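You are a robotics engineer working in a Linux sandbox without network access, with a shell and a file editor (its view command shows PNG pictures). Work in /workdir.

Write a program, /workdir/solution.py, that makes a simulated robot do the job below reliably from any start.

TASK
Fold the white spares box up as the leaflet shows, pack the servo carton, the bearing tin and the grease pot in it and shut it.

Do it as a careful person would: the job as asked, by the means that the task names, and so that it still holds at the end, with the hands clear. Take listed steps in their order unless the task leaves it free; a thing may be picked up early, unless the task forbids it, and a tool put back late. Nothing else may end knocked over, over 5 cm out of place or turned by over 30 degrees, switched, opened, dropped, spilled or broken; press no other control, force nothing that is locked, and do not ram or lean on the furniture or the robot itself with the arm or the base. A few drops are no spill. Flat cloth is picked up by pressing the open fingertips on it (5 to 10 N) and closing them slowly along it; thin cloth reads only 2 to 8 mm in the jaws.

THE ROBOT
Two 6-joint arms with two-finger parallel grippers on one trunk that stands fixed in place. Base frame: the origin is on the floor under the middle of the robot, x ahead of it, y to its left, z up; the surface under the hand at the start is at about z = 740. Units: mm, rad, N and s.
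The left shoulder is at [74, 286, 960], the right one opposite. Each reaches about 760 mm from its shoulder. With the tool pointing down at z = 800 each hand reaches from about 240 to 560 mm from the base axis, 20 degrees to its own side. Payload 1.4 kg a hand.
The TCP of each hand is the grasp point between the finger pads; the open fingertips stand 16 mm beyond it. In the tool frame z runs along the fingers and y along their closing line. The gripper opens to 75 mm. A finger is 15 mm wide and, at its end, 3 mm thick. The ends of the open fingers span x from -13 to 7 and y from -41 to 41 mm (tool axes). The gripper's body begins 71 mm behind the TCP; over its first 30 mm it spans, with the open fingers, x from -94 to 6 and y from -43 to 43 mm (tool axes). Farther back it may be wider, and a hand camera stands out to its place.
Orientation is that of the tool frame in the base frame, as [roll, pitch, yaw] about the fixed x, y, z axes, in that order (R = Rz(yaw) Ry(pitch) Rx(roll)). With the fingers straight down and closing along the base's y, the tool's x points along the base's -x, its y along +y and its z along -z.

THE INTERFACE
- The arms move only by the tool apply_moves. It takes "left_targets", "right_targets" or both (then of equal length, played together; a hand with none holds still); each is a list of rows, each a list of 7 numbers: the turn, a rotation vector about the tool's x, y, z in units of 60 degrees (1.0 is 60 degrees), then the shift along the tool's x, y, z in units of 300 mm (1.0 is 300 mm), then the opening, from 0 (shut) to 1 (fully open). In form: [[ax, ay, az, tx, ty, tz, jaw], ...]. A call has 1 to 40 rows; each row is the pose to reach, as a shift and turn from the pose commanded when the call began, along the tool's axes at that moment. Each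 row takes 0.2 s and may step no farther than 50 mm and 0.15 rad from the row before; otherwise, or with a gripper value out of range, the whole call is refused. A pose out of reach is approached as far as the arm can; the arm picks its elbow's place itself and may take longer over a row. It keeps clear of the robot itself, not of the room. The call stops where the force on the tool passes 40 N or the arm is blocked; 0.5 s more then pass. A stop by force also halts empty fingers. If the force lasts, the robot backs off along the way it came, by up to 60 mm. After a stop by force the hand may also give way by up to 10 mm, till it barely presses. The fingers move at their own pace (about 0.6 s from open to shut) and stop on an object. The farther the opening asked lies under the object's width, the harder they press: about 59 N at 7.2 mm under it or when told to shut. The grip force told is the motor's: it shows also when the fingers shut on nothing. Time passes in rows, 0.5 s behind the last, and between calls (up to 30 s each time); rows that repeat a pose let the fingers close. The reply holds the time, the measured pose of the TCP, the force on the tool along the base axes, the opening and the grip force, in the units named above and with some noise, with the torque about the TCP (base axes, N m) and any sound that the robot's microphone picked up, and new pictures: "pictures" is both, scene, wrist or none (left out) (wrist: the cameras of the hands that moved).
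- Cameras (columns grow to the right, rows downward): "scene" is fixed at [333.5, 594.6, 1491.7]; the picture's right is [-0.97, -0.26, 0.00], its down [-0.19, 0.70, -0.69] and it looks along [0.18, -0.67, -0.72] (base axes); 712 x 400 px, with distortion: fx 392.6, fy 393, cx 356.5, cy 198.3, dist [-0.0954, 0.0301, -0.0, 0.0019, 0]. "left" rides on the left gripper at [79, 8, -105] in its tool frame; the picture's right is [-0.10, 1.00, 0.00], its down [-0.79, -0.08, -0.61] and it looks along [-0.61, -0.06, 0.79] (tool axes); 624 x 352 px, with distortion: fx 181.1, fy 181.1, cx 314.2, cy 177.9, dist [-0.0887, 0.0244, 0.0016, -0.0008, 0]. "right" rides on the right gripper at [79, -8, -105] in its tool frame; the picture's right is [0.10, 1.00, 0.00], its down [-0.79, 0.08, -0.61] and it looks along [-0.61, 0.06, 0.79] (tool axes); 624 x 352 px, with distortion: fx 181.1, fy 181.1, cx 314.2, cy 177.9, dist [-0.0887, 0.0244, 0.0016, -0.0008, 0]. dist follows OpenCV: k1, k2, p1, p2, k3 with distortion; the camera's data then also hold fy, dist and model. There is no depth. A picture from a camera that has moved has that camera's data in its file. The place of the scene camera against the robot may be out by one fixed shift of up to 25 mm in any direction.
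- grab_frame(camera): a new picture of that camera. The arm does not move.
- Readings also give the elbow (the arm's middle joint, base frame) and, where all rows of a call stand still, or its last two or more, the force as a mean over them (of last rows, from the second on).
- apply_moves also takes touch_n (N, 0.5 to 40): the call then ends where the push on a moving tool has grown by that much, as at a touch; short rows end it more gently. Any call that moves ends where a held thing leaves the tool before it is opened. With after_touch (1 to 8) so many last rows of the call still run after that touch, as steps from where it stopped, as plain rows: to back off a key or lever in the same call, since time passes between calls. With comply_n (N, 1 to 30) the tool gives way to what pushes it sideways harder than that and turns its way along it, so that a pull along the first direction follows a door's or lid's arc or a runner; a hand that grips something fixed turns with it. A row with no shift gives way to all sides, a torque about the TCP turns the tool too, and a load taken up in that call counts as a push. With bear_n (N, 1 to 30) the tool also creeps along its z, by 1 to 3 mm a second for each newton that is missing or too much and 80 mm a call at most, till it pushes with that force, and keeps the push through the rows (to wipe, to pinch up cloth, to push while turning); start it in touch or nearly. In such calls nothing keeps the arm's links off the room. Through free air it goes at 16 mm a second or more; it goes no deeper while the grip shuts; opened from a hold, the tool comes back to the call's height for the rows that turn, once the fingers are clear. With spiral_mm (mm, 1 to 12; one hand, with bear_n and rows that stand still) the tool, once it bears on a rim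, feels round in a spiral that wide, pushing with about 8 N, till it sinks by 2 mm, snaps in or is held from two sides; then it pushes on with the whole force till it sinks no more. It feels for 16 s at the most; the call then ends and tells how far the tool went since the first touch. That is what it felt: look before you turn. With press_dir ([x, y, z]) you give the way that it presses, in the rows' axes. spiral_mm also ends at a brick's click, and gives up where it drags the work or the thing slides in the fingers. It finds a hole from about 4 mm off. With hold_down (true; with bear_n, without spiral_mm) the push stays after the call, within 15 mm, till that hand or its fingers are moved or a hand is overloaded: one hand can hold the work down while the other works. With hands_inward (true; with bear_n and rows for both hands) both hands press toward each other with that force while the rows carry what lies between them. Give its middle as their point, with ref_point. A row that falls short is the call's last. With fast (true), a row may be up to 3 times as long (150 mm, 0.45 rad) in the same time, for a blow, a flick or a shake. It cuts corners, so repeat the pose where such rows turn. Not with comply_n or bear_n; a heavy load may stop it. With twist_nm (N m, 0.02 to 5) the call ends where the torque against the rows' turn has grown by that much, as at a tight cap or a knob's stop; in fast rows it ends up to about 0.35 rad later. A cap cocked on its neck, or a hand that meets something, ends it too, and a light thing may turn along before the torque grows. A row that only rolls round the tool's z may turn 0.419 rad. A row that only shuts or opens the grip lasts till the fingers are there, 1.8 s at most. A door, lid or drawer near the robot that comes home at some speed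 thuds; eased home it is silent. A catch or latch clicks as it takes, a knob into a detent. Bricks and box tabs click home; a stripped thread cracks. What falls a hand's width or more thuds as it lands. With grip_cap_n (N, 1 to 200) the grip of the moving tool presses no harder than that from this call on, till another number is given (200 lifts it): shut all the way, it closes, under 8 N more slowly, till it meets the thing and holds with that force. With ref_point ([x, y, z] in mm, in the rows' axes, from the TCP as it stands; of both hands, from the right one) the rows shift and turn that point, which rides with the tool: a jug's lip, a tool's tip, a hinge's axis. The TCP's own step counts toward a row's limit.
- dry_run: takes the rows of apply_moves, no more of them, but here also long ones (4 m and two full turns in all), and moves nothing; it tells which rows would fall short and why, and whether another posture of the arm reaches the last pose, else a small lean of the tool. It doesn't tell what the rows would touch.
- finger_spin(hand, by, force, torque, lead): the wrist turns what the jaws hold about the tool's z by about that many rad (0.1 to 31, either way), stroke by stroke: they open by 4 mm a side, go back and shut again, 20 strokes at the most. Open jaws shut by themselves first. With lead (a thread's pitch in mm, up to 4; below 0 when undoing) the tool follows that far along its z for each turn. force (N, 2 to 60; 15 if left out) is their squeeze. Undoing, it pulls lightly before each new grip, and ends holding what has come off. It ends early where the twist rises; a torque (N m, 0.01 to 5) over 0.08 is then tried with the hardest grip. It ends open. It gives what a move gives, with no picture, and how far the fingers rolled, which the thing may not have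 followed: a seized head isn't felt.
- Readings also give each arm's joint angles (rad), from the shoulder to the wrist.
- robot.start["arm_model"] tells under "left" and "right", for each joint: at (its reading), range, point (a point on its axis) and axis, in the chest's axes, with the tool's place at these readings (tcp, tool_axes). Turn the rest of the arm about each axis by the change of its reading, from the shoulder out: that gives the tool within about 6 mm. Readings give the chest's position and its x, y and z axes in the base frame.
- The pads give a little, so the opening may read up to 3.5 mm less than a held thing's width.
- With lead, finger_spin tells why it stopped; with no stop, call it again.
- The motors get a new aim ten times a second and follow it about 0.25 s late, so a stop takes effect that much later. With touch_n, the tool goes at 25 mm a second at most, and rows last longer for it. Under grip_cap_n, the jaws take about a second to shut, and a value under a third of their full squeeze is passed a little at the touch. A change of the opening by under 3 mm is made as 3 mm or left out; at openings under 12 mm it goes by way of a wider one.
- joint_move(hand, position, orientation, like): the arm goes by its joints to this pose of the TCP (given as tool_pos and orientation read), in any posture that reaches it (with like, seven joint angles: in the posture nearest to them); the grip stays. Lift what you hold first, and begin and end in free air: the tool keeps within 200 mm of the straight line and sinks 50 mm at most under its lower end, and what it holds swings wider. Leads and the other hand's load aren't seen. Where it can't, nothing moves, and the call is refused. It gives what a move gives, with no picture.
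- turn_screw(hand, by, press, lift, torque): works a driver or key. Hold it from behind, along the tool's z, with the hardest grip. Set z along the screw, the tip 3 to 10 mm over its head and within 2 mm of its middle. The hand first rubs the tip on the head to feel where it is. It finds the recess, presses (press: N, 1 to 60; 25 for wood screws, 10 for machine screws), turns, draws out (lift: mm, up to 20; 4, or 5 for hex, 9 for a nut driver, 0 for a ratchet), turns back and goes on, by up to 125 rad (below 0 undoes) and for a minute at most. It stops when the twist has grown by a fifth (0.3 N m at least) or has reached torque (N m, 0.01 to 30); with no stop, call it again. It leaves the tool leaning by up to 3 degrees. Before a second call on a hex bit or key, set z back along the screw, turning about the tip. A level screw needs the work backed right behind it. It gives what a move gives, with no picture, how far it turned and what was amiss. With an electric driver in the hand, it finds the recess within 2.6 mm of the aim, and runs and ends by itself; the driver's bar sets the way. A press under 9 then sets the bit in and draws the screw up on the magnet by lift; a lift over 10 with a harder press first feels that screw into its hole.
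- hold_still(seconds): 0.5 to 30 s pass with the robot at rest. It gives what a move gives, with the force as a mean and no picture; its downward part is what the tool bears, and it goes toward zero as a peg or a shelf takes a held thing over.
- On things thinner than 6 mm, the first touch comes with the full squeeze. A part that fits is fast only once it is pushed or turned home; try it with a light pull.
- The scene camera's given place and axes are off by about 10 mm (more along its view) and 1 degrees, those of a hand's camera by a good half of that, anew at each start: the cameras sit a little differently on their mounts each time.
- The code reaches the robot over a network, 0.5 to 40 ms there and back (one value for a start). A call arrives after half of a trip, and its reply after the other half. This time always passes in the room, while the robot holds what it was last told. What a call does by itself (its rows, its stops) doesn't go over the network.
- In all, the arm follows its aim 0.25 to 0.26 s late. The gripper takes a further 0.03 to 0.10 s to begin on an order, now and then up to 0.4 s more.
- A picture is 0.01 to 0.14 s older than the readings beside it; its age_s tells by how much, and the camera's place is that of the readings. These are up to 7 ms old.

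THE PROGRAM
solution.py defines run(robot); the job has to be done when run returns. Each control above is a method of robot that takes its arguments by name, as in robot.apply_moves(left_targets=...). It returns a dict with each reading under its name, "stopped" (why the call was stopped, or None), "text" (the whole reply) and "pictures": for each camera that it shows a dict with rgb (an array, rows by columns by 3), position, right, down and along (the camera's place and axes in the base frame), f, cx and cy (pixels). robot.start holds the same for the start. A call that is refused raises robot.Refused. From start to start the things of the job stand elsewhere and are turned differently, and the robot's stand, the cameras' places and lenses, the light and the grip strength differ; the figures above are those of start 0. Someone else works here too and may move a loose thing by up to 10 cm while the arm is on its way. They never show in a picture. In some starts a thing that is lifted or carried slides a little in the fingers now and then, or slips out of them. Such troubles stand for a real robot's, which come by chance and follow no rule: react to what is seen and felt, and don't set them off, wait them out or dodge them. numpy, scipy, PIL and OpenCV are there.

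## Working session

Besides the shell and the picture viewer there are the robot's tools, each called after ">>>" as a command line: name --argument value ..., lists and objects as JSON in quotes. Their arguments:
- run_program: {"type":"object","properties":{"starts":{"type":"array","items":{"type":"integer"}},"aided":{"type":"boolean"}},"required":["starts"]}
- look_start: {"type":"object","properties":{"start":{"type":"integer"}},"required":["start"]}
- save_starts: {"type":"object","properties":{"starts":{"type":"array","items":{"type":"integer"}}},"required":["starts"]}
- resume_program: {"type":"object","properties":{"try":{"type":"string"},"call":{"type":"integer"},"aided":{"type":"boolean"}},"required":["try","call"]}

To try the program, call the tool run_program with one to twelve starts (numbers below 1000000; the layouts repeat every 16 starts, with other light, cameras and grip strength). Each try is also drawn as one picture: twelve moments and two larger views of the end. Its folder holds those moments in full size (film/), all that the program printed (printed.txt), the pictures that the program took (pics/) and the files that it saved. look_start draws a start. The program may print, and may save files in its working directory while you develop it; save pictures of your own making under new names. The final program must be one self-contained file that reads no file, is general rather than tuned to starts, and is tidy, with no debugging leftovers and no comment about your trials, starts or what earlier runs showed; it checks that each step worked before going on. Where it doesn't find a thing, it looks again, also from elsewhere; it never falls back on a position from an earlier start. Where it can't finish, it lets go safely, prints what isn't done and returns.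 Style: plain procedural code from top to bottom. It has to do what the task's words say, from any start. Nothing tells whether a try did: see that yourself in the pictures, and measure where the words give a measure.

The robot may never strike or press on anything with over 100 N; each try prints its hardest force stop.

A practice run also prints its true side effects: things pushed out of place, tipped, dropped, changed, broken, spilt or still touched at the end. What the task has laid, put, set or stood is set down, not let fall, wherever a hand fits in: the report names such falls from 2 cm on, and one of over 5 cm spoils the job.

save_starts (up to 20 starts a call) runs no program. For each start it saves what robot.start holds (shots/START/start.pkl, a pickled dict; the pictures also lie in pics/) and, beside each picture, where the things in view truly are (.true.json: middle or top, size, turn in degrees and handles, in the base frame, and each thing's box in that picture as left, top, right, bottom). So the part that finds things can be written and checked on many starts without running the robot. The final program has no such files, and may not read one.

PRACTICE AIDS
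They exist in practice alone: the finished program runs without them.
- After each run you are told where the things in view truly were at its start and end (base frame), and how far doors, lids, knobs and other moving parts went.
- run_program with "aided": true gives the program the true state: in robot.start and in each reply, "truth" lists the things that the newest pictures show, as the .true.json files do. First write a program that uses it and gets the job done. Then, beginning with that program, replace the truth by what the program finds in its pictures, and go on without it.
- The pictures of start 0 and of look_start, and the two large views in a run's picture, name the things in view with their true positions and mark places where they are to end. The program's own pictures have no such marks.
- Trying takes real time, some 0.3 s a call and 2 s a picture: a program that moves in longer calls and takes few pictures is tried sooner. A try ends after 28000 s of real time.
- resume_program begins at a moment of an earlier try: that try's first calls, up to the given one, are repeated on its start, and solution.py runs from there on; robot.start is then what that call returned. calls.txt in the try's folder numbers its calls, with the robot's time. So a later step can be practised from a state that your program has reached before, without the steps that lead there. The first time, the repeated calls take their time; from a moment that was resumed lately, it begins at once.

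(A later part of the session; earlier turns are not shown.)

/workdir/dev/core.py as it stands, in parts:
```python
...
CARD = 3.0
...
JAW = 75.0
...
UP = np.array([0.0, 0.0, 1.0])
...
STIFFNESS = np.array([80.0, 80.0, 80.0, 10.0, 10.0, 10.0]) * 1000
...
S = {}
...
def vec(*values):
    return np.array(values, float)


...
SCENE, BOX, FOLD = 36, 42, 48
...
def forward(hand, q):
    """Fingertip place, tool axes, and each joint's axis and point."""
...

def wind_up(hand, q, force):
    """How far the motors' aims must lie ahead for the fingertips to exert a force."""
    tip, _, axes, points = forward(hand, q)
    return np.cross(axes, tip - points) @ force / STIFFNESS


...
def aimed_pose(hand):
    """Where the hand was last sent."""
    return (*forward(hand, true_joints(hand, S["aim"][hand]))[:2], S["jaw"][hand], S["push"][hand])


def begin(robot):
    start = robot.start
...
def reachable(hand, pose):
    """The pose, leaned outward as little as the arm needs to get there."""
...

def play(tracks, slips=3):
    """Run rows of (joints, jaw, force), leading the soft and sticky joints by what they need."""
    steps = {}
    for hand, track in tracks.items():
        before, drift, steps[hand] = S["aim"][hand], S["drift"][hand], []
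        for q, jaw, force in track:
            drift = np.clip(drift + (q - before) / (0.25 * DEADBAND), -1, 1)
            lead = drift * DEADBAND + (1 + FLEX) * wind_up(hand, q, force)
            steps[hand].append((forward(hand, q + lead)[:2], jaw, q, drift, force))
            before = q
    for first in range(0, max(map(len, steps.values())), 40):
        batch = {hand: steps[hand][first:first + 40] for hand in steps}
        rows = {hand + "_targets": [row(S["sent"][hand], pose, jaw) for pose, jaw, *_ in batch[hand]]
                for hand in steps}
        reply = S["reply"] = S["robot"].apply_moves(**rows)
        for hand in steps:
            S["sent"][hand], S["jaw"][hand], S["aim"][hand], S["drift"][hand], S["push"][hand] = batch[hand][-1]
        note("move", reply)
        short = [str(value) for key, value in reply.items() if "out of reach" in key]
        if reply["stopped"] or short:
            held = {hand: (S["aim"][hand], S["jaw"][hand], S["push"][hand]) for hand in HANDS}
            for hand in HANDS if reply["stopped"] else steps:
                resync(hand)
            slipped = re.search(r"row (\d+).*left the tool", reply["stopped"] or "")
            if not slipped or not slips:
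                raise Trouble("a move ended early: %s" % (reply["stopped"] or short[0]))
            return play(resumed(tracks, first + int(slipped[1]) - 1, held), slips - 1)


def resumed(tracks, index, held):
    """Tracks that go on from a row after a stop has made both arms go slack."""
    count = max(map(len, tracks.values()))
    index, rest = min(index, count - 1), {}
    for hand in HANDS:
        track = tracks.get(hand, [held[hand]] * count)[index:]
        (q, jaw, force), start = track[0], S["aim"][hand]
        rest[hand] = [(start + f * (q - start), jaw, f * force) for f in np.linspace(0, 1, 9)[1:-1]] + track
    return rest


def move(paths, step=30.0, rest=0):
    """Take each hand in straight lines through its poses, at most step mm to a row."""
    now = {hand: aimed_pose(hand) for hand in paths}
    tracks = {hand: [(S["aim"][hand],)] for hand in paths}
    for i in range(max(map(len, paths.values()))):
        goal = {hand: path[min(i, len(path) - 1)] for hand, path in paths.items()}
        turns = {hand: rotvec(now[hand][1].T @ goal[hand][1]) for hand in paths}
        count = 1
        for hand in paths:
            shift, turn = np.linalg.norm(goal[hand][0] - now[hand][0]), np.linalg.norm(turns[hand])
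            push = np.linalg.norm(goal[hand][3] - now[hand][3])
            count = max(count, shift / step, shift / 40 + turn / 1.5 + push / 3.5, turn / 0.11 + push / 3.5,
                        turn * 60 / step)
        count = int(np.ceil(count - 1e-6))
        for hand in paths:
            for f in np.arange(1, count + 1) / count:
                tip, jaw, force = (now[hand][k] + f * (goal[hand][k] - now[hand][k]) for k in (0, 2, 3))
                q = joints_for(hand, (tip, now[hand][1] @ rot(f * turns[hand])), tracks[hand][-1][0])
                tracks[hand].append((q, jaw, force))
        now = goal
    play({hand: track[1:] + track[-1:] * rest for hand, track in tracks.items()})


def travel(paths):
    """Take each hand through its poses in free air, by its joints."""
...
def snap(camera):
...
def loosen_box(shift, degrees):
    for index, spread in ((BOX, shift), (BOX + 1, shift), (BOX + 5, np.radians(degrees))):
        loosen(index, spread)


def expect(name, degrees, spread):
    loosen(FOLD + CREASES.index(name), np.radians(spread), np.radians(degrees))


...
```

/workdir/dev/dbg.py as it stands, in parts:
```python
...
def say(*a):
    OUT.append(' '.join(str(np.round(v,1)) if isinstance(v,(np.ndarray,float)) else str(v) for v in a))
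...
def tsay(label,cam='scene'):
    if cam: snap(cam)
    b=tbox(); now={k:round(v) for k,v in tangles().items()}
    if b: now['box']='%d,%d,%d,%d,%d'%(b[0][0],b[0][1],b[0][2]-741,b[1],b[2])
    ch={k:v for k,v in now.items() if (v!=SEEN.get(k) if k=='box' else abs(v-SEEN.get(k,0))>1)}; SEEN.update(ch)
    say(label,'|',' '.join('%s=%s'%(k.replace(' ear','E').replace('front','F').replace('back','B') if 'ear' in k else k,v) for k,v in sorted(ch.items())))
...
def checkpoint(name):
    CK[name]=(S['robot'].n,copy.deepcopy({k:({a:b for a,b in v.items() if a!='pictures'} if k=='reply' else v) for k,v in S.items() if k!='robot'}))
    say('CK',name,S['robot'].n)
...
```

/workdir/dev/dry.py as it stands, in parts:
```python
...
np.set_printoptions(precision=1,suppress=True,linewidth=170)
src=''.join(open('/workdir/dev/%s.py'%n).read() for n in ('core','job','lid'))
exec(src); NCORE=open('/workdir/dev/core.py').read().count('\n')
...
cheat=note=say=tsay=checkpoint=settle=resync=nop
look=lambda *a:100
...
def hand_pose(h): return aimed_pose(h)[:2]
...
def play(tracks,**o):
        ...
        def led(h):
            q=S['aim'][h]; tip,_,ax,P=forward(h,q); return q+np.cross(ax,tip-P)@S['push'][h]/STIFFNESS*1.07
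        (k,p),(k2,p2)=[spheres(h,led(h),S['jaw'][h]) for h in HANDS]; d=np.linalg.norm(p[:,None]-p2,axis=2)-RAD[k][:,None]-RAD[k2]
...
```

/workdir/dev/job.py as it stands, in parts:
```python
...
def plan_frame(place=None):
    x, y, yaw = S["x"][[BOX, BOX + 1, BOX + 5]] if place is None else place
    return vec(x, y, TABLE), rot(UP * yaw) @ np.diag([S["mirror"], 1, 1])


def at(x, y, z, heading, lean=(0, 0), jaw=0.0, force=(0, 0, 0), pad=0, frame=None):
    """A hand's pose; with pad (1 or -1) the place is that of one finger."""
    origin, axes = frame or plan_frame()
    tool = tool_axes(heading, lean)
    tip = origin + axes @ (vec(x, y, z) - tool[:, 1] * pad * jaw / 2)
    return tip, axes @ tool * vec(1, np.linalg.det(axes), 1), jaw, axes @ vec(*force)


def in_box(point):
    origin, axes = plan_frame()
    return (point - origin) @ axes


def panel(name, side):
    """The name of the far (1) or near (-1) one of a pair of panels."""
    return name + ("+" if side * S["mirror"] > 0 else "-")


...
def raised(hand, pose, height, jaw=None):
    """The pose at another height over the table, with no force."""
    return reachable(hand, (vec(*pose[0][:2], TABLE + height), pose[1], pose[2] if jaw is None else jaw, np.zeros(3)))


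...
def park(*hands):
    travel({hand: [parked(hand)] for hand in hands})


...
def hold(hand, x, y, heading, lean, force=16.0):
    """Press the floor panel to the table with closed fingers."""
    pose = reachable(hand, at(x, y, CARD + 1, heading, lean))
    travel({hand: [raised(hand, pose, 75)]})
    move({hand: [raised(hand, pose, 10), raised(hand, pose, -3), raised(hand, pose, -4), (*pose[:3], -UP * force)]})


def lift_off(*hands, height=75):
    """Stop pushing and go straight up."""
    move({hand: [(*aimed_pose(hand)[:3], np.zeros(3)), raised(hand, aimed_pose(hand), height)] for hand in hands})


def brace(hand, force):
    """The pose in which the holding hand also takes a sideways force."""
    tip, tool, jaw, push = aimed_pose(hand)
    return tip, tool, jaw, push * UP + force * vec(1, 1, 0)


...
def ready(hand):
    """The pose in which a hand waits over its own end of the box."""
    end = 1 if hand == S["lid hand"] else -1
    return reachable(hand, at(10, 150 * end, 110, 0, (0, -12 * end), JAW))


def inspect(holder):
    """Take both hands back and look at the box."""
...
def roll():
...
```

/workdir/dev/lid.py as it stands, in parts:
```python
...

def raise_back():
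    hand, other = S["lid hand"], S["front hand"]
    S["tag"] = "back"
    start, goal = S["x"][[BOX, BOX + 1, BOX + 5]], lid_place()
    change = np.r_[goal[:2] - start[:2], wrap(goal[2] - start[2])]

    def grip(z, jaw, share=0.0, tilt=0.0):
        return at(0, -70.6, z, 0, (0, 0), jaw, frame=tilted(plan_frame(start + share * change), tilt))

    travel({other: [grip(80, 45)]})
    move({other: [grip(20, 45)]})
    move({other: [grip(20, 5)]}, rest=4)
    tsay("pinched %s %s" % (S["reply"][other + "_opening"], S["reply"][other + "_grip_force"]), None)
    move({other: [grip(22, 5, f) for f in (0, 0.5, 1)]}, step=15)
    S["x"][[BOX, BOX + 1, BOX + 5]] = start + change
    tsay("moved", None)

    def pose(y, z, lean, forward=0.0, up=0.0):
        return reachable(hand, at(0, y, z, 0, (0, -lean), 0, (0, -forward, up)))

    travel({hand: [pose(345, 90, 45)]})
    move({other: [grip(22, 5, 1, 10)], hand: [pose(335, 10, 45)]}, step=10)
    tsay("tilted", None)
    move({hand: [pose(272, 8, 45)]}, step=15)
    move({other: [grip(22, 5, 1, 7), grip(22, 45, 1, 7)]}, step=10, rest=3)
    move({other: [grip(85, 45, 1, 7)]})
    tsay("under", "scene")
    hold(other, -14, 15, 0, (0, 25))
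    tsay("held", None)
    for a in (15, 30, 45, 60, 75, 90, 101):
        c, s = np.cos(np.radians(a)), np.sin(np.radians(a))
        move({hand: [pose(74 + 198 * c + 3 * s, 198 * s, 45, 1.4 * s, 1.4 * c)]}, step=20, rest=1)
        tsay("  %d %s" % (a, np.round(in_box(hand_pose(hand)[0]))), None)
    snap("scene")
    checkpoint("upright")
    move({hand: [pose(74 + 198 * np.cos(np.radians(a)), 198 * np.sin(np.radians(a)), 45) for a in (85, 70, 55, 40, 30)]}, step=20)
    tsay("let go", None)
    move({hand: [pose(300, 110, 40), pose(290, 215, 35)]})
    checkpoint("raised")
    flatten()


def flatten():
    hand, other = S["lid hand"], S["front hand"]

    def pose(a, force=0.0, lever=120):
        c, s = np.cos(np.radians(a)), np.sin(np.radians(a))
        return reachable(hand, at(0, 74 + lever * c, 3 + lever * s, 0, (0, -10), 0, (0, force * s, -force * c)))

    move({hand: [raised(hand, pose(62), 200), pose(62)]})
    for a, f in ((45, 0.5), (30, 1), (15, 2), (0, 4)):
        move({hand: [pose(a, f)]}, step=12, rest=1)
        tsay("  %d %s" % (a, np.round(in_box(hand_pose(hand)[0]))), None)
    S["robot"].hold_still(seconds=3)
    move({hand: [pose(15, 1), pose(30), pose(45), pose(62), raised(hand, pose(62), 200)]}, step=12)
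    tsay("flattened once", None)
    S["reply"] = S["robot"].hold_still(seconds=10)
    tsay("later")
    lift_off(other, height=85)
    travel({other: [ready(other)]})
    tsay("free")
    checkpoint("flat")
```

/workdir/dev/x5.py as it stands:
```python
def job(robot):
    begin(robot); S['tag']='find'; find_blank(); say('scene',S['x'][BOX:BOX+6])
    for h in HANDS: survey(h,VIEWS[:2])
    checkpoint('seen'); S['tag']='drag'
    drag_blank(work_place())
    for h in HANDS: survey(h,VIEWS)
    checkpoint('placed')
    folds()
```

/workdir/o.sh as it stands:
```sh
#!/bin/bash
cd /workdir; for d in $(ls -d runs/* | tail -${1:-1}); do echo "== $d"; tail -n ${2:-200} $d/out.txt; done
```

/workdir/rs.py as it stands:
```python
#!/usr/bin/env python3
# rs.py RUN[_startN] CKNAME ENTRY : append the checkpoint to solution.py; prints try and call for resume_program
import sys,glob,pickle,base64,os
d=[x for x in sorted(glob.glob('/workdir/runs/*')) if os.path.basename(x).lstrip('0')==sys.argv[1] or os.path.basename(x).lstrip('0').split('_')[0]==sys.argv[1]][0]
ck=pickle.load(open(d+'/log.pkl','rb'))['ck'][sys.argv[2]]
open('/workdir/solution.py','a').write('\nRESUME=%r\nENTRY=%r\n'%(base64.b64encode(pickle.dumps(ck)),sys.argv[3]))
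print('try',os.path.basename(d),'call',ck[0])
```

>>> resume_program --try "031_start0" --call 230 --aided true

```text
start 0: the program ran to its end; ended at 426 s after 34 calls; force stops 0; side effects: none; picture: runs/032_start0/film.png
truly, at the start (base frame, mm): white spares box middle [419.0, -33.0, 741.0], turned 28.0 degrees; servo carton middle [520.0, -328.0, 750.0], turned 93.0 degrees; white spares box inside top [418.0, -31.0, 743.0], turned 28.0 degrees; bearing tin middle [435.0, -281.0, 749.0], turned -64.0 degrees; grease pot middle [580.0, -243.0, 750.0], turned -107.0 degrees; white spares box left back ear middle [269.0, -1.0, 741.0], turned to 0.0 degrees (shut 90.0, open 0.0); white spares box left lid wing middle [231.0, 90.0, 741.0], turned to 0.0 degrees (shut 90.0, open 0.0); white spares box back wall middle [372.0, 55.0, 741.0], turned to -0.0 degrees (shut 90.0, open 0.0); white spares box lid middle [326.0, 138.0, 741.0], turned to -0.0 degrees (shut 90.0, open 0.0); white spares box left front ear middle [364.0, -177.0, 741.0], turned to -0.0 degrees (shut 90.0, open 0.0); white spares box left side middle [316.0, -89.0, 741.0], turned to 0.0 degrees (shut 90.0, open 0.0); white spares box lid flap middle [284.0, 217.0, 741.0], turned to 0.0 degrees (shut 90.0, open 0.0); white spares box right lid wing middle [418.0, 191.0, 741.0], turned to 0.0 degrees (shut 90.0, open 0.0); white spares box right back ear middle [475.0, 110.0, 741.0], turned to 0.0 degrees (shut 90.0, open 0.0); white spares box wall top middle [480.0, -146.0, 741.0], turned to -0.0 degrees (shut 90.0, open 0.0); white spares box inner wall middle [494.0, -171.0, 741.0], turned to -0.0 degrees (shut 90.0, open 0.0)
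truly, at the end (base frame, mm): white spares box middle [375.0, -143.0, 741.0], turned -2.0 degrees; servo carton middle [520.0, -328.0, 750.0], turned 93.0 degrees; white spares box inside top [375.0, -142.0, 743.0], turned -2.0 degrees; bearing tin middle [435.0, -281.0, 749.0], turned -64.0 degrees; grease pot middle [580.0, -243.0, 750.0], turned -107.0 degrees; white spares box wall top middle [372.0, -214.0, 793.0], turned to 82.6 degrees (shut 90.0, open 0.0); white spares box front wall middle [372.0, -218.0, 767.0], turned to 89.5 degrees (shut 90.0, open 0.0); white spares box inner wall middle [372.0, -210.0, 768.0], turned to 96.5 degrees (shut 90.0, open 0.0); white spares box left front ear middle [309.0, -212.0, 768.0], turned to 89.6 degrees (shut 90.0, open 0.0); white spares box right side middle [467.0, -147.0, 767.0], turned to 88.8 degrees (shut 90.0, open 0.0); white spares box left side middle [283.0, -140.0, 767.0], turned to 88.8 degrees (shut 90.0, open 0.0); white spares box lid middle [382.0, 50.0, 749.0], turned to 6.6 degrees (shut 90.0, open 0.0); white spares box right back ear middle [443.0, -67.0, 768.0], turned to 72.8 degrees (shut 90.0, open 0.0); white spares box left back ear middle [314.0, -65.0, 768.0], turned to 80.1 degrees (shut 90.0, open 0.0); white spares box back wall middle [379.0, -44.0, 741.0], turned to -0.0 degrees (shut 90.0, open 0.0); white spares box right lid wing middle [489.0, 49.0, 750.0], turned to 0.1 degrees (shut 90.0, open 0.0)
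truly, parts that move: white spares box left back ear turns from 90 (shut) to 0 (open) degrees: 0 at the start, 0 to 80.2 on the way, 80.1 at the end; white spares box left lid wing turns from 90 (shut) to 0 (open) degrees: 0 at the start, 0 to 0.1 on the way, 0.1 at the end; white spares box back wall turns from 90 (shut) to 0 (open) degrees: -0 at the start, -1.1 to 12.2 on the way, -0 at the end; white spares box lid turns from 90 (shut) to 0 (open) degrees: -0 at the start, -0.1 to 52.7 on the way, 6.6 at the end; white spares box left front ear turns from 90 (shut) to 0 (open) degrees: -0 at the start, -0 to 89.6 on the way, 89.6 at the end; white spares box left side turns from 90 (shut) to 0 (open) degrees: 0 at the start, 0 to 88.9 on the way, 88.8 at the end; white spares box lid flap turns from 90 (shut) to 0 (open) degrees: 0 at the start, 0 to 3.7 on the way, 1.2 at the end; white spares box right lid wing turns from 90 (shut) to 0 (open) degrees: 0 at the start, 0 to 0.1 on the way, 0.1 at the end
```

```bash
cd /workdir; ./o.sh
```

```text
== runs/032_start0
pinched 8.8 39.4 | BE+=72 BE-=80 box=391,16,0,22,0 front=90 FE-=90 inner=97 side+=89 side-=89 top=84
moved | box=377,-118,1,-2,0
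tilted | box=376,-125,12,-2,9
under | box=375,-143,1,-2,1 lid=2
held | back=2 box=375,-144,0,-2,0
  15 [ -3. 266.  53.] | back=9 flap=2 lid=8
  30 [ -3. 247. 100.] | back=12 flap=4 lid=20
  45 [ -3. 214. 140.] | lid=36
  60 [ -2. 174. 170.] | lid=53
  75 [  1. 126. 194.] | back=0 flap=1 lid=20
  90 [ -0.  74. 201.] | 
  101 [ -2.  36. 194.] | 
CK upright 250
let go | 
CK raised 252
  45 [ -2. 165.  83.] | box=375,-143,0,-2,0
  30 [ -5. 186.  56.] | 
  15 [ -4. 196.  29.] | lid=15
  0 [ -4. 200.   3.] | lid=0
flattened once | lid=7
later | 
free | 
CK flat 264
CK end 264
```

```bash
cd /workdir
python3 - <<'E'
s=open('dev/lid.py').read()
s=s.replace('''def raise_back():
''','''def press_ears():
    """Bend the back ears right round to their walls, so that they stay clear of the back crease."""
    hand, other = S["lid hand"], S["front hand"]
    S["tag"] = "press"
    hold(other, -12, 10, 0, (0, 30))
    for side in (-1, 1):
        def pose(degrees, force=0.0, z=30):
            c, s = np.cos(np.radians(degrees)), np.sin(np.radians(degrees))
            return reachable(hand, at((91.5 - 43 * s) * side, 70.7 + 43 * c, z, -90, (6 * side, -30), 0, (-force * side * c, -force * s, 0)))

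        travel({hand: [raised(hand, pose(40), 85)]})
        move({hand: [pose(40), pose(70, 0.3), pose(100, 1), pose(125, 1.6), pose(150, 2.2), pose(168, 3.5)]}, step=10, rest=3)
        tsay("  pressed %s" % np.round(in_box(hand_pose(hand)[0])), None)
        move({hand: [pose(150), pose(120), pose(95), pose(70), pose(65, z=85)]}, step=15)
        tsay("  back", None)
        expect(panel("back ear", side), 92, 5)
    inspect(other)
    checkpoint("pressed")
    raise_back()


def raise_back():
''')
a=s.index('    move({other: [grip(22, 5, 1, 7), grip(22, 45'); b=s.index('    snap("scene")\n    checkpoint("upright")')
s=s[:a]+'''    move({other: [(*grip(20, 5, 1)[:3], -4 * UP)], hand: [pose(266, 22, 45, 0, 0.6)]}, step=10)
    tsay("under", None)
    for a in (30, 45, 60, 75, 90, 103):
        c, s = np.cos(np.radians(a)), np.sin(np.radians(a))
        move({hand: [pose(74 + 190 * c + 3 * s, 190 * s - max(45 - a, 0) * 0.7, 45, 1.4 * s, 1.4 * c)]}, step=20, rest=1)
        tsay("  %d %s" % (a, np.round(in_box(hand_pose(hand)[0]))), None)
'''+s[b:]
s=s.replace("pose(74 + 198 * np.cos(np.radians(a)), 198 * np.sin(np.radians(a)), 45) for a in (85, 70, 55, 40, 30)","pose(74 + 190 * np.cos(np.radians(a)), 190 * np.sin(np.radians(a)), 45) for a in (85, 70, 55, 42)")
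s=s.replace("[pose(300, 110, 40), pose(290, 215, 35)]","[pose(275, 165, 45), pose(265, 225, 35)]")
s=s.replace('''    lift_off(other, height=85)
    travel({other: [ready(other)]})
    tsay("free")''','''    move({other: [(*aimed_pose(other)[:2], 45, np.zeros(3))]}, rest=3)
    lift_off(other, height=85)
    tsay("free")''')
s=s.replace('''    tsay("moved", None)
''','''    loosen_box(8, 3)
    tsay("moved %s" % look(hand), None)
    say(S["x"][[BOX, BOX + 1, BOX + 5]] * vec(1, 1, 57.3))
''').replace('''    def pose(y, z, lean, forward=0.0, up=0.0):
        return reachable(hand, at(0, y, z, 0, (0, -lean), 0, (0, -forward, up)))
''','''    def pose(y, z, lean, forward=0.0, up=0.0):
        return reachable(hand, at(0, y, z, 0, (0, -lean), 0, (0, -forward, up)))
''')
open('dev/lid.py','w').write(s)
E
python3 dev/dry.py 'setf(side=88,front_ear=90,back_ear=79,front=90,top=85,inner=95); travel({h:[ready(h)] for h in HANDS}); S["robot"].hold_still=lambda **k:DD(); press_ears()' 392 14 22 1;  ./mk.sh dev/core.py dev/job.py dev/lid.py dev/x5.py dev/dbg.py && ./rs.py 31 rolled press_ears
```

```text
None          2s joint=18(r4) far=-514(rfback)
press        31s arms=4(fback/body@press_ears:405) joint=18(r4) far=-514(rfback) r:front=4(body@hold:59<press_ears:398) r:top=2(body@hold:59<press_ears:398) r:inner=2(body@hold:59<press_ears:398) r:front ear+=4(body@hold:59<press_ears:398) l:back ear-=-4(tip@press_ears:407) l:side-=3(tip@press_ears:405) l:back ear+=-4(tip@press_ears:407) l:side+=3(tip@press_ears:405)
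back         40s joint=10(l4@flatten:463<raise_back:453) far=-502(rfback) r:front=-10(finger@raise_back:426<press_ears:412) r:top=-11(finger@raise_back:441<press_ears:412) r:inner=-11(finger@raise_back:441<press_ears:412)
try 031_start0 call 230
```

```bash
cd /workdir; python3 - <<'E'
s=open('dev/lid.py').read()
s=s.replace('''    hold(other, -12, 10, 0, (0, 30))
    for side''','''    travel({other: [at(0, -70.6, 80, 0, (0, 0), 45)]})
    move({other: [at(0, -70.6, 20, 0, (0, 0), 45)]})
    move({other: [at(0, -70.6, 20, 0, (0, 0), 5)]}, rest=4)
    move({other: [at(0, -70.6, 20, 0, (0, 0), 5, -10 * UP)]})
    for side''').replace('''    inspect(other)
    checkpoint("pressed")''','''    travel({hand: [ready(hand)]})
    checkpoint("pressed")''').replace('''    travel({other: [grip(80, 45)]})
    move({other: [grip(20, 45)]})
    move({other: [grip(20, 5)]}, rest=4)
''','').replace("-90, (6 * side, -30)","-90, (6 * side, -33)")
open('dev/lid.py','w').write(s)
E
python3 dev/dry.py 'setf(side=88,front_ear=90,back_ear=79,front=90,top=85,inner=95); travel({h:[ready(h)] for h in HANDS}); S["robot"].hold_still=lambda **k:DD(); press_ears()' 392 14 22 1 | cut -c1-200;  ./mk.sh dev/core.py dev/job.py dev/lid.py dev/x5.py dev/dbg.py && ./rs.py 31 rolled press_ears
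```

```text
None          2s joint=18(r4) far=-514(rfback)
press        28s arms=2(C:fback/j5@press_ears:408) joint=21(r4) far=-502(rfback) r:front=-10(finger@press_ears:401) r:top=-11(finger@press_ears:401) r:inner=-11(finger@press_ears:400) l:back ear-=-5(t
back         37s joint=10(l4@flatten:463<raise_back:453) far=-480(rfback) r:front=-10(finger@raise_back:441<press_ears:415) r:top=-11(finger@raise_back:441<press_ears:415) r:inner=-11(finger@raise_bac
try 031_start0 call 230
```

>>> resume_program --try "031_start0" --call 230 --aided true

```text
start 0: the program ran to its end; ended at 445 s after 38 calls; force stops 0; side effects: none; picture: runs/033_start0/film.png
truly, at the start (base frame, mm): white spares box middle [419.0, -33.0, 741.0], turned 28.0 degrees; servo carton middle [520.0, -328.0, 750.0], turned 93.0 degrees; white spares box inside top [418.0, -31.0, 743.0], turned 28.0 degrees; bearing tin middle [435.0, -281.0, 749.0], turned -64.0 degrees; grease pot middle [580.0, -243.0, 750.0], turned -107.0 degrees; white spares box left back ear middle [269.0, -1.0, 741.0], turned to 0.0 degrees (shut 90.0, open 0.0); white spares box left lid wing middle [231.0, 90.0, 741.0], turned to 0.0 degrees (shut 90.0, open 0.0); white spares box back wall middle [372.0, 55.0, 741.0], turned to -0.0 degrees (shut 90.0, open 0.0); white spares box lid middle [326.0, 138.0, 741.0], turned to -0.0 degrees (shut 90.0, open 0.0); white spares box left front ear middle [364.0, -177.0, 741.0], turned to -0.0 degrees (shut 90.0, open 0.0); white spares box left side middle [316.0, -89.0, 741.0], turned to 0.0 degrees (shut 90.0, open 0.0); white spares box lid flap middle [284.0, 217.0, 741.0], turned to 0.0 degrees (shut 90.0, open 0.0); white spares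 box right lid wing middle [418.0, 191.0, 741.0], turned to 0.0 degrees (shut 90.0, open 0.0); white spares box right back ear middle [475.0, 110.0, 741.0], turned to 0.0 degrees (shut 90.0, open 0.0); white spares box wall top middle [480.0, -146.0, 741.0], turned to -0.0 degrees (shut 90.0, open 0.0); white spares box inner wall middle [494.0, -171.0, 741.0], turned to -0.0 degrees (shut 90.0, open 0.0)
truly, at the end (base frame, mm): white spares box middle [378.0, -125.0, 741.0], turned -3.0 degrees; servo carton middle [520.0, -328.0, 750.0], turned 93.0 degrees; white spares box inside top [378.0, -123.0, 743.0], turned -3.0 degrees; bearing tin middle [435.0, -281.0, 749.0], turned -64.0 degrees; grease pot middle [580.0, -243.0, 750.0], turned -107.0 degrees; white spares box wall top middle [375.0, -196.0, 793.0], turned to 82.4 degrees (shut 90.0, open 0.0); white spares box inner wall middle [375.0, -192.0, 768.0], turned to 96.7 degrees (shut 90.0, open 0.0); white spares box front wall middle [375.0, -199.0, 767.0], turned to 89.5 degrees (shut 90.0, open 0.0); white spares box right front ear middle [437.0, -199.0, 768.0], turned to 89.6 degrees (shut 90.0, open 0.0); white spares box left side middle [286.0, -121.0, 767.0], turned to 89.0 degrees (shut 90.0, open 0.0); white spares box right side middle [470.0, -129.0, 767.0], turned to 89.0 degrees (shut 90.0, open 0.0); white spares box right back ear middle [445.0, -59.0, 767.0], turned to 93.3 degrees (shut 90.0, open 0.0); white spares box left back ear middle [318.0, -53.0, 767.0], turned to 92.1 degrees (shut 90.0, open 0.0); white spares box back wall middle [383.0, -25.0, 743.0], turned to 3.1 degrees (shut 90.0, open 0.0); white spares box lid middle [387.0, 69.0, 748.0], turned to 0.3 degrees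 (shut 90.0, open 0.0); white spares box right lid wing middle [493.0, 67.0, 749.0], turned to 0.1 degrees (shut 90.0, open 0.0)
truly, parts that move: white spares box left back ear turns from 90 (shut) to 0 (open) degrees: 0 at the start, 0 to 172 on the way, 92.1 at the end; white spares box left lid wing turns from 90 (shut) to 0 (open) degrees: 0 at the start, 0 to 0.1 on the way, 0.1 at the end; white spares box back wall turns from 90 (shut) to 0 (open) degrees: -0 at the start, -1.1 to 90.5 on the way, 3.1 at the end; white spares box lid turns from 90 (shut) to 0 (open) degrees: -0 at the start, -0.2 to 16.1 on the way, 0.3 at the end; white spares box left front ear turns from 90 (shut) to 0 (open) degrees: -0 at the start, -0 to 89.6 on the way, 89.6 at the end; white spares box left side turns from 90 (shut) to 0 (open) degrees: 0 at the start, 0 to 89 on the way, 89 at the end; white spares box lid flap turns from 90 (shut) to 0 (open) degrees: 0 at the start, 0 to 3.7 on the way, 1.3 at the end; white spares box right lid wing turns from 90 (shut) to 0 (open) degrees: 0 at the start, 0 to 0.1 on the way, 0.1 at the end
```

```bash
cd /workdir; ./o.sh
```

```text
== runs/033_start0
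  pressed [-86.  29.  30.] | BE+=72 BE-=172 box=391,16,0,22,0 front=90 FE-=90 inner=97 side+=89 side-=89 top=83
  back | BE-=92
  pressed [83. 29. 32.] | BE+=172 box=392,16,0,21,0
  back | BE+=93
CK pressed 241
pinched 8.8 39.8 | 
moved 103 | box=377,-119,1,-3,0 FE+=90
[ 3.826e+02 -1.013e+02 -1.000e-01]
tilted | box=375,-125,12,-2,9
under | box=378,-126,0,-3,0 lid=7
  30 [ -1. 241.  84.] | flap=4 lid=16
  45 [ -0. 209. 135.] | 
  60 [ -1. 171. 164.] | box=378,-126,1,-3,0 flap=2
  75 [  1. 123. 184.] | box=378,-126,0,-3,0
  90 [ -1.  75. 189.] | back=76
  103 [ -1.  31. 185.] | back=90 lid=14
CK upright 254
let go | lid=4
CK raised 256
  45 [  0. 164.  84.] | back=35
  30 [ -1. 183.  59.] | back=24 lid=2
  15 [ -2. 198.  28.] | back=10
  0 [ -3. 200.   3.] | back=0 box=378,-125,0,-3,0 lid=0
flattened once | back=3
later | 
free | 
CK flat 268
CK end 268
```

```bash
cd /workdir
python3 - <<'E'
s=open('dev/core.py').read()
s=s.replace('''def wind_up(hand, q, force):
    """How far the motors' aims must lie ahead for the fingertips to exert a force."""
    tip, _, axes, points = forward(hand, q)
    return np.cross(axes, tip - points) @ force / STIFFNESS
''','''def wrench(load):
    """A force, or a force and a moment (N mm), as six numbers."""
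    return np.r_[load, np.zeros(6 - len(load))]


def wind_up(hand, q, load):
    """How far the motors' aims must lie ahead for the fingertips to exert a load."""
    tip, _, axes, points = forward(hand, q)
    return np.hstack([np.cross(axes, tip - points), axes]) @ wrench(load) / STIFFNESS
''')
s=s.replace('''S["jaw"][hand], S["push"][hand])


def begin''','''S["jaw"][hand], wrench(S["push"][hand]))


def begin''')
s=s.replace('''        goal = {hand: path[min(i, len(path) - 1)] for hand, path in paths.items()}
''','''        goal = {hand: path[min(i, len(path) - 1)] for hand, path in paths.items()}
        goal = {hand: (*pose[:3], wrench(pose[3])) for hand, pose in goal.items()}
''')
s=s.replace('''            push = np.linalg.norm(goal[hand][3] - now[hand][3])
''','''            change = goal[hand][3] - now[hand][3]
            push = np.linalg.norm(change[:3]) + np.linalg.norm(change[3:]) / 200
''')
s=s.replace("def play(tracks, slips=3):","def play(tracks, slips=3, **options):").replace('''S["robot"].apply_moves(**rows)
        for hand in steps:''','''S["robot"].apply_moves(**rows, **options)
        for hand in steps:''').replace("def move(paths, step=30.0, rest=0):","def move(paths, step=30.0, rest=0, **options):").replace("for hand, track in tracks.items()})\n\n\ndef travel","for hand, track in tracks.items()}, **options)\n\n\ndef travel")
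s=s.replace("(start + f * (q - start), jaw, f * force)","(start + f * (q - start), jaw, f * force)")
open('dev/core.py','w').write(s)
s=open('dev/job.py').read()
s=s.replace("return tip, tool, jaw, push * UP + force * vec(1, 1, 0)","return tip, tool, jaw, push[:3] * UP + force[:3] * vec(1, 1, 0)")
open('dev/job.py','w').write(s)
s=open('dev/dry.py').read()
s=s.replace("q=S['aim'][h]; tip,_,ax,P=forward(h,q); return q+np.cross(ax,tip-P)@S['push'][h]/STIFFNESS*1.07","q=S['aim'][h]; return q+wind_up(h,q,S['push'][h])*1.07")
open('dev/dry.py','w').write(s)
E
cat > dev/nip.py <<'E'


def nip(hand, crease, way, length, heading, degrees=40, press=18.0, grip=10.0):
    """Raise a flat panel: one finger presses behind its crease, the other grips its cut edge and tips it up."""
    way, (origin, axes) = vec(*way, 0), plan_frame()
    spin = np.cross(axes @ way, UP)

    def pose(inner, tilt, width, jaw, z=CARD, down=0.0, lift=0.0):
        c, s = np.cos(np.radians(tilt)), np.sin(np.radians(tilt))
        tip, tool, _, _ = at(*(vec(*crease, z + s * width / 2) + way * (inner + c * width / 2)), heading, tilt * way[:2])
        return tip, tool, jaw, np.r_[-UP * down, spin * c * width / 2 * (down + 2 * lift)]

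    def state():
        tip, tool = hand_pose(hand)
        along = tool[:, 1] * np.sign(tool[:, 1] @ axes @ way)
        width = S["reply"][hand + "_opening"]
        return (in_box(tip - along * width / 2) - vec(*crease, 0)) @ way, np.degrees(np.arcsin(along[2])), width

    def show(label):
        tsay("  %s %s g%.0f F%s" % (label, np.round(state(), 1), S["reply"][hand + "_grip_force"], np.round(S["reply"][hand + "_force"] @ axes)), None)

    inner = length + 7 - JAW
    travel({hand: [raised(hand, pose(inner, -2, JAW, JAW), 70)]})
    move({hand: [pose(inner, -2, JAW, JAW, 12), pose(inner, -2, JAW, JAW, 3), pose(inner, -2.3, JAW, JAW, 3, press, -5)]}, rest=1)
    show("down")
    move({hand: [pose(inner, -2.3, JAW - 7, 0, 3, press, -5)]}, rest=6, grip_cap_n=grip)
    show("shut")
    inner, _, width = state()
    back = width - length
    for angle in np.linspace(0, degrees, 5)[1:]:
        c, s = np.cos(np.radians(angle)), np.sin(np.radians(angle))
        tilt = np.degrees(np.arctan2(length * s - CARD, length * c + back))
        move({hand: [pose(inner, tilt, np.hypot(length * s - CARD, length * c + back), 0, 3, press, 4)]}, step=6, rest=1)
        show("%.0f/%.0f" % (angle, tilt))
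    tip, tool, _, load = aimed_pose(hand)
    move({hand: [(tip, tool, JAW, load)]}, rest=3, grip_cap_n=200)
    lift_off(hand)
    show("free")


def nips():
    L, F = S["lid hand"], S["front hand"]
    for tag, hand, crease, way, length, heading in (
            ("flap", L, (0, 262.6), (0, 1), 43.4, 0), ("wing+", L, (87.2, 210), (1, 0), 41.3, -90), ("wing-", L, (-87.2, 210), (-1, 0), 41.3, -90),
            ("side+", L, (91.5, 0), (1, 0), 50.5, -90), ("side-", F, (-91.5, 0), (-1, 0), 50.5, 90), ("top", F, (-10, -125), (0, -1), 55.5, 0)):
        S["tag"] = tag
        try:
            nip(hand, crease, way, length, heading)
        except Trouble as e:
            say("TROUBLE", e)
            move({hand: [(*aimed_pose(hand)[:2], JAW, np.zeros(3))]}, rest=3, grip_cap_n=200)
            lift_off(hand)
        travel({hand: [ready(hand)]})
        loosen_box(4, 2)
        snap("scene")
        cheat()
        look(hand)
        park(hand)
        tsay(tag)
E
sed -i "s/for n in ('core','job','lid'))/for n in ('core','job','lid','nip'))/" dev/dry.py
python3 dev/dry.py 'S["reply"]["left_opening"]=S["reply"]["right_opening"]=68.; nips()' | cut -c1-200;  ./mk.sh dev/core.py dev/job.py dev/nip.py dev/x5.py dev/dbg.py && ./rs.py 15_start0 placed nips
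```

```text
try 015_start0 call 41Traceback (most recent call last):
  File "/workdir/dev/dry.py", line 80, in <module>
    try: exec(sys.argv[1])
         ~~~~^^^^^^^^^^^^^
  File "<string>", line 1, in <module>
  File "<string>", line 1224, in nips
  File "<string>", line 1201, in nip
  File "<string>", line 1196, in show
TypeError: only length-1 arrays can be converted to Python scalars
```

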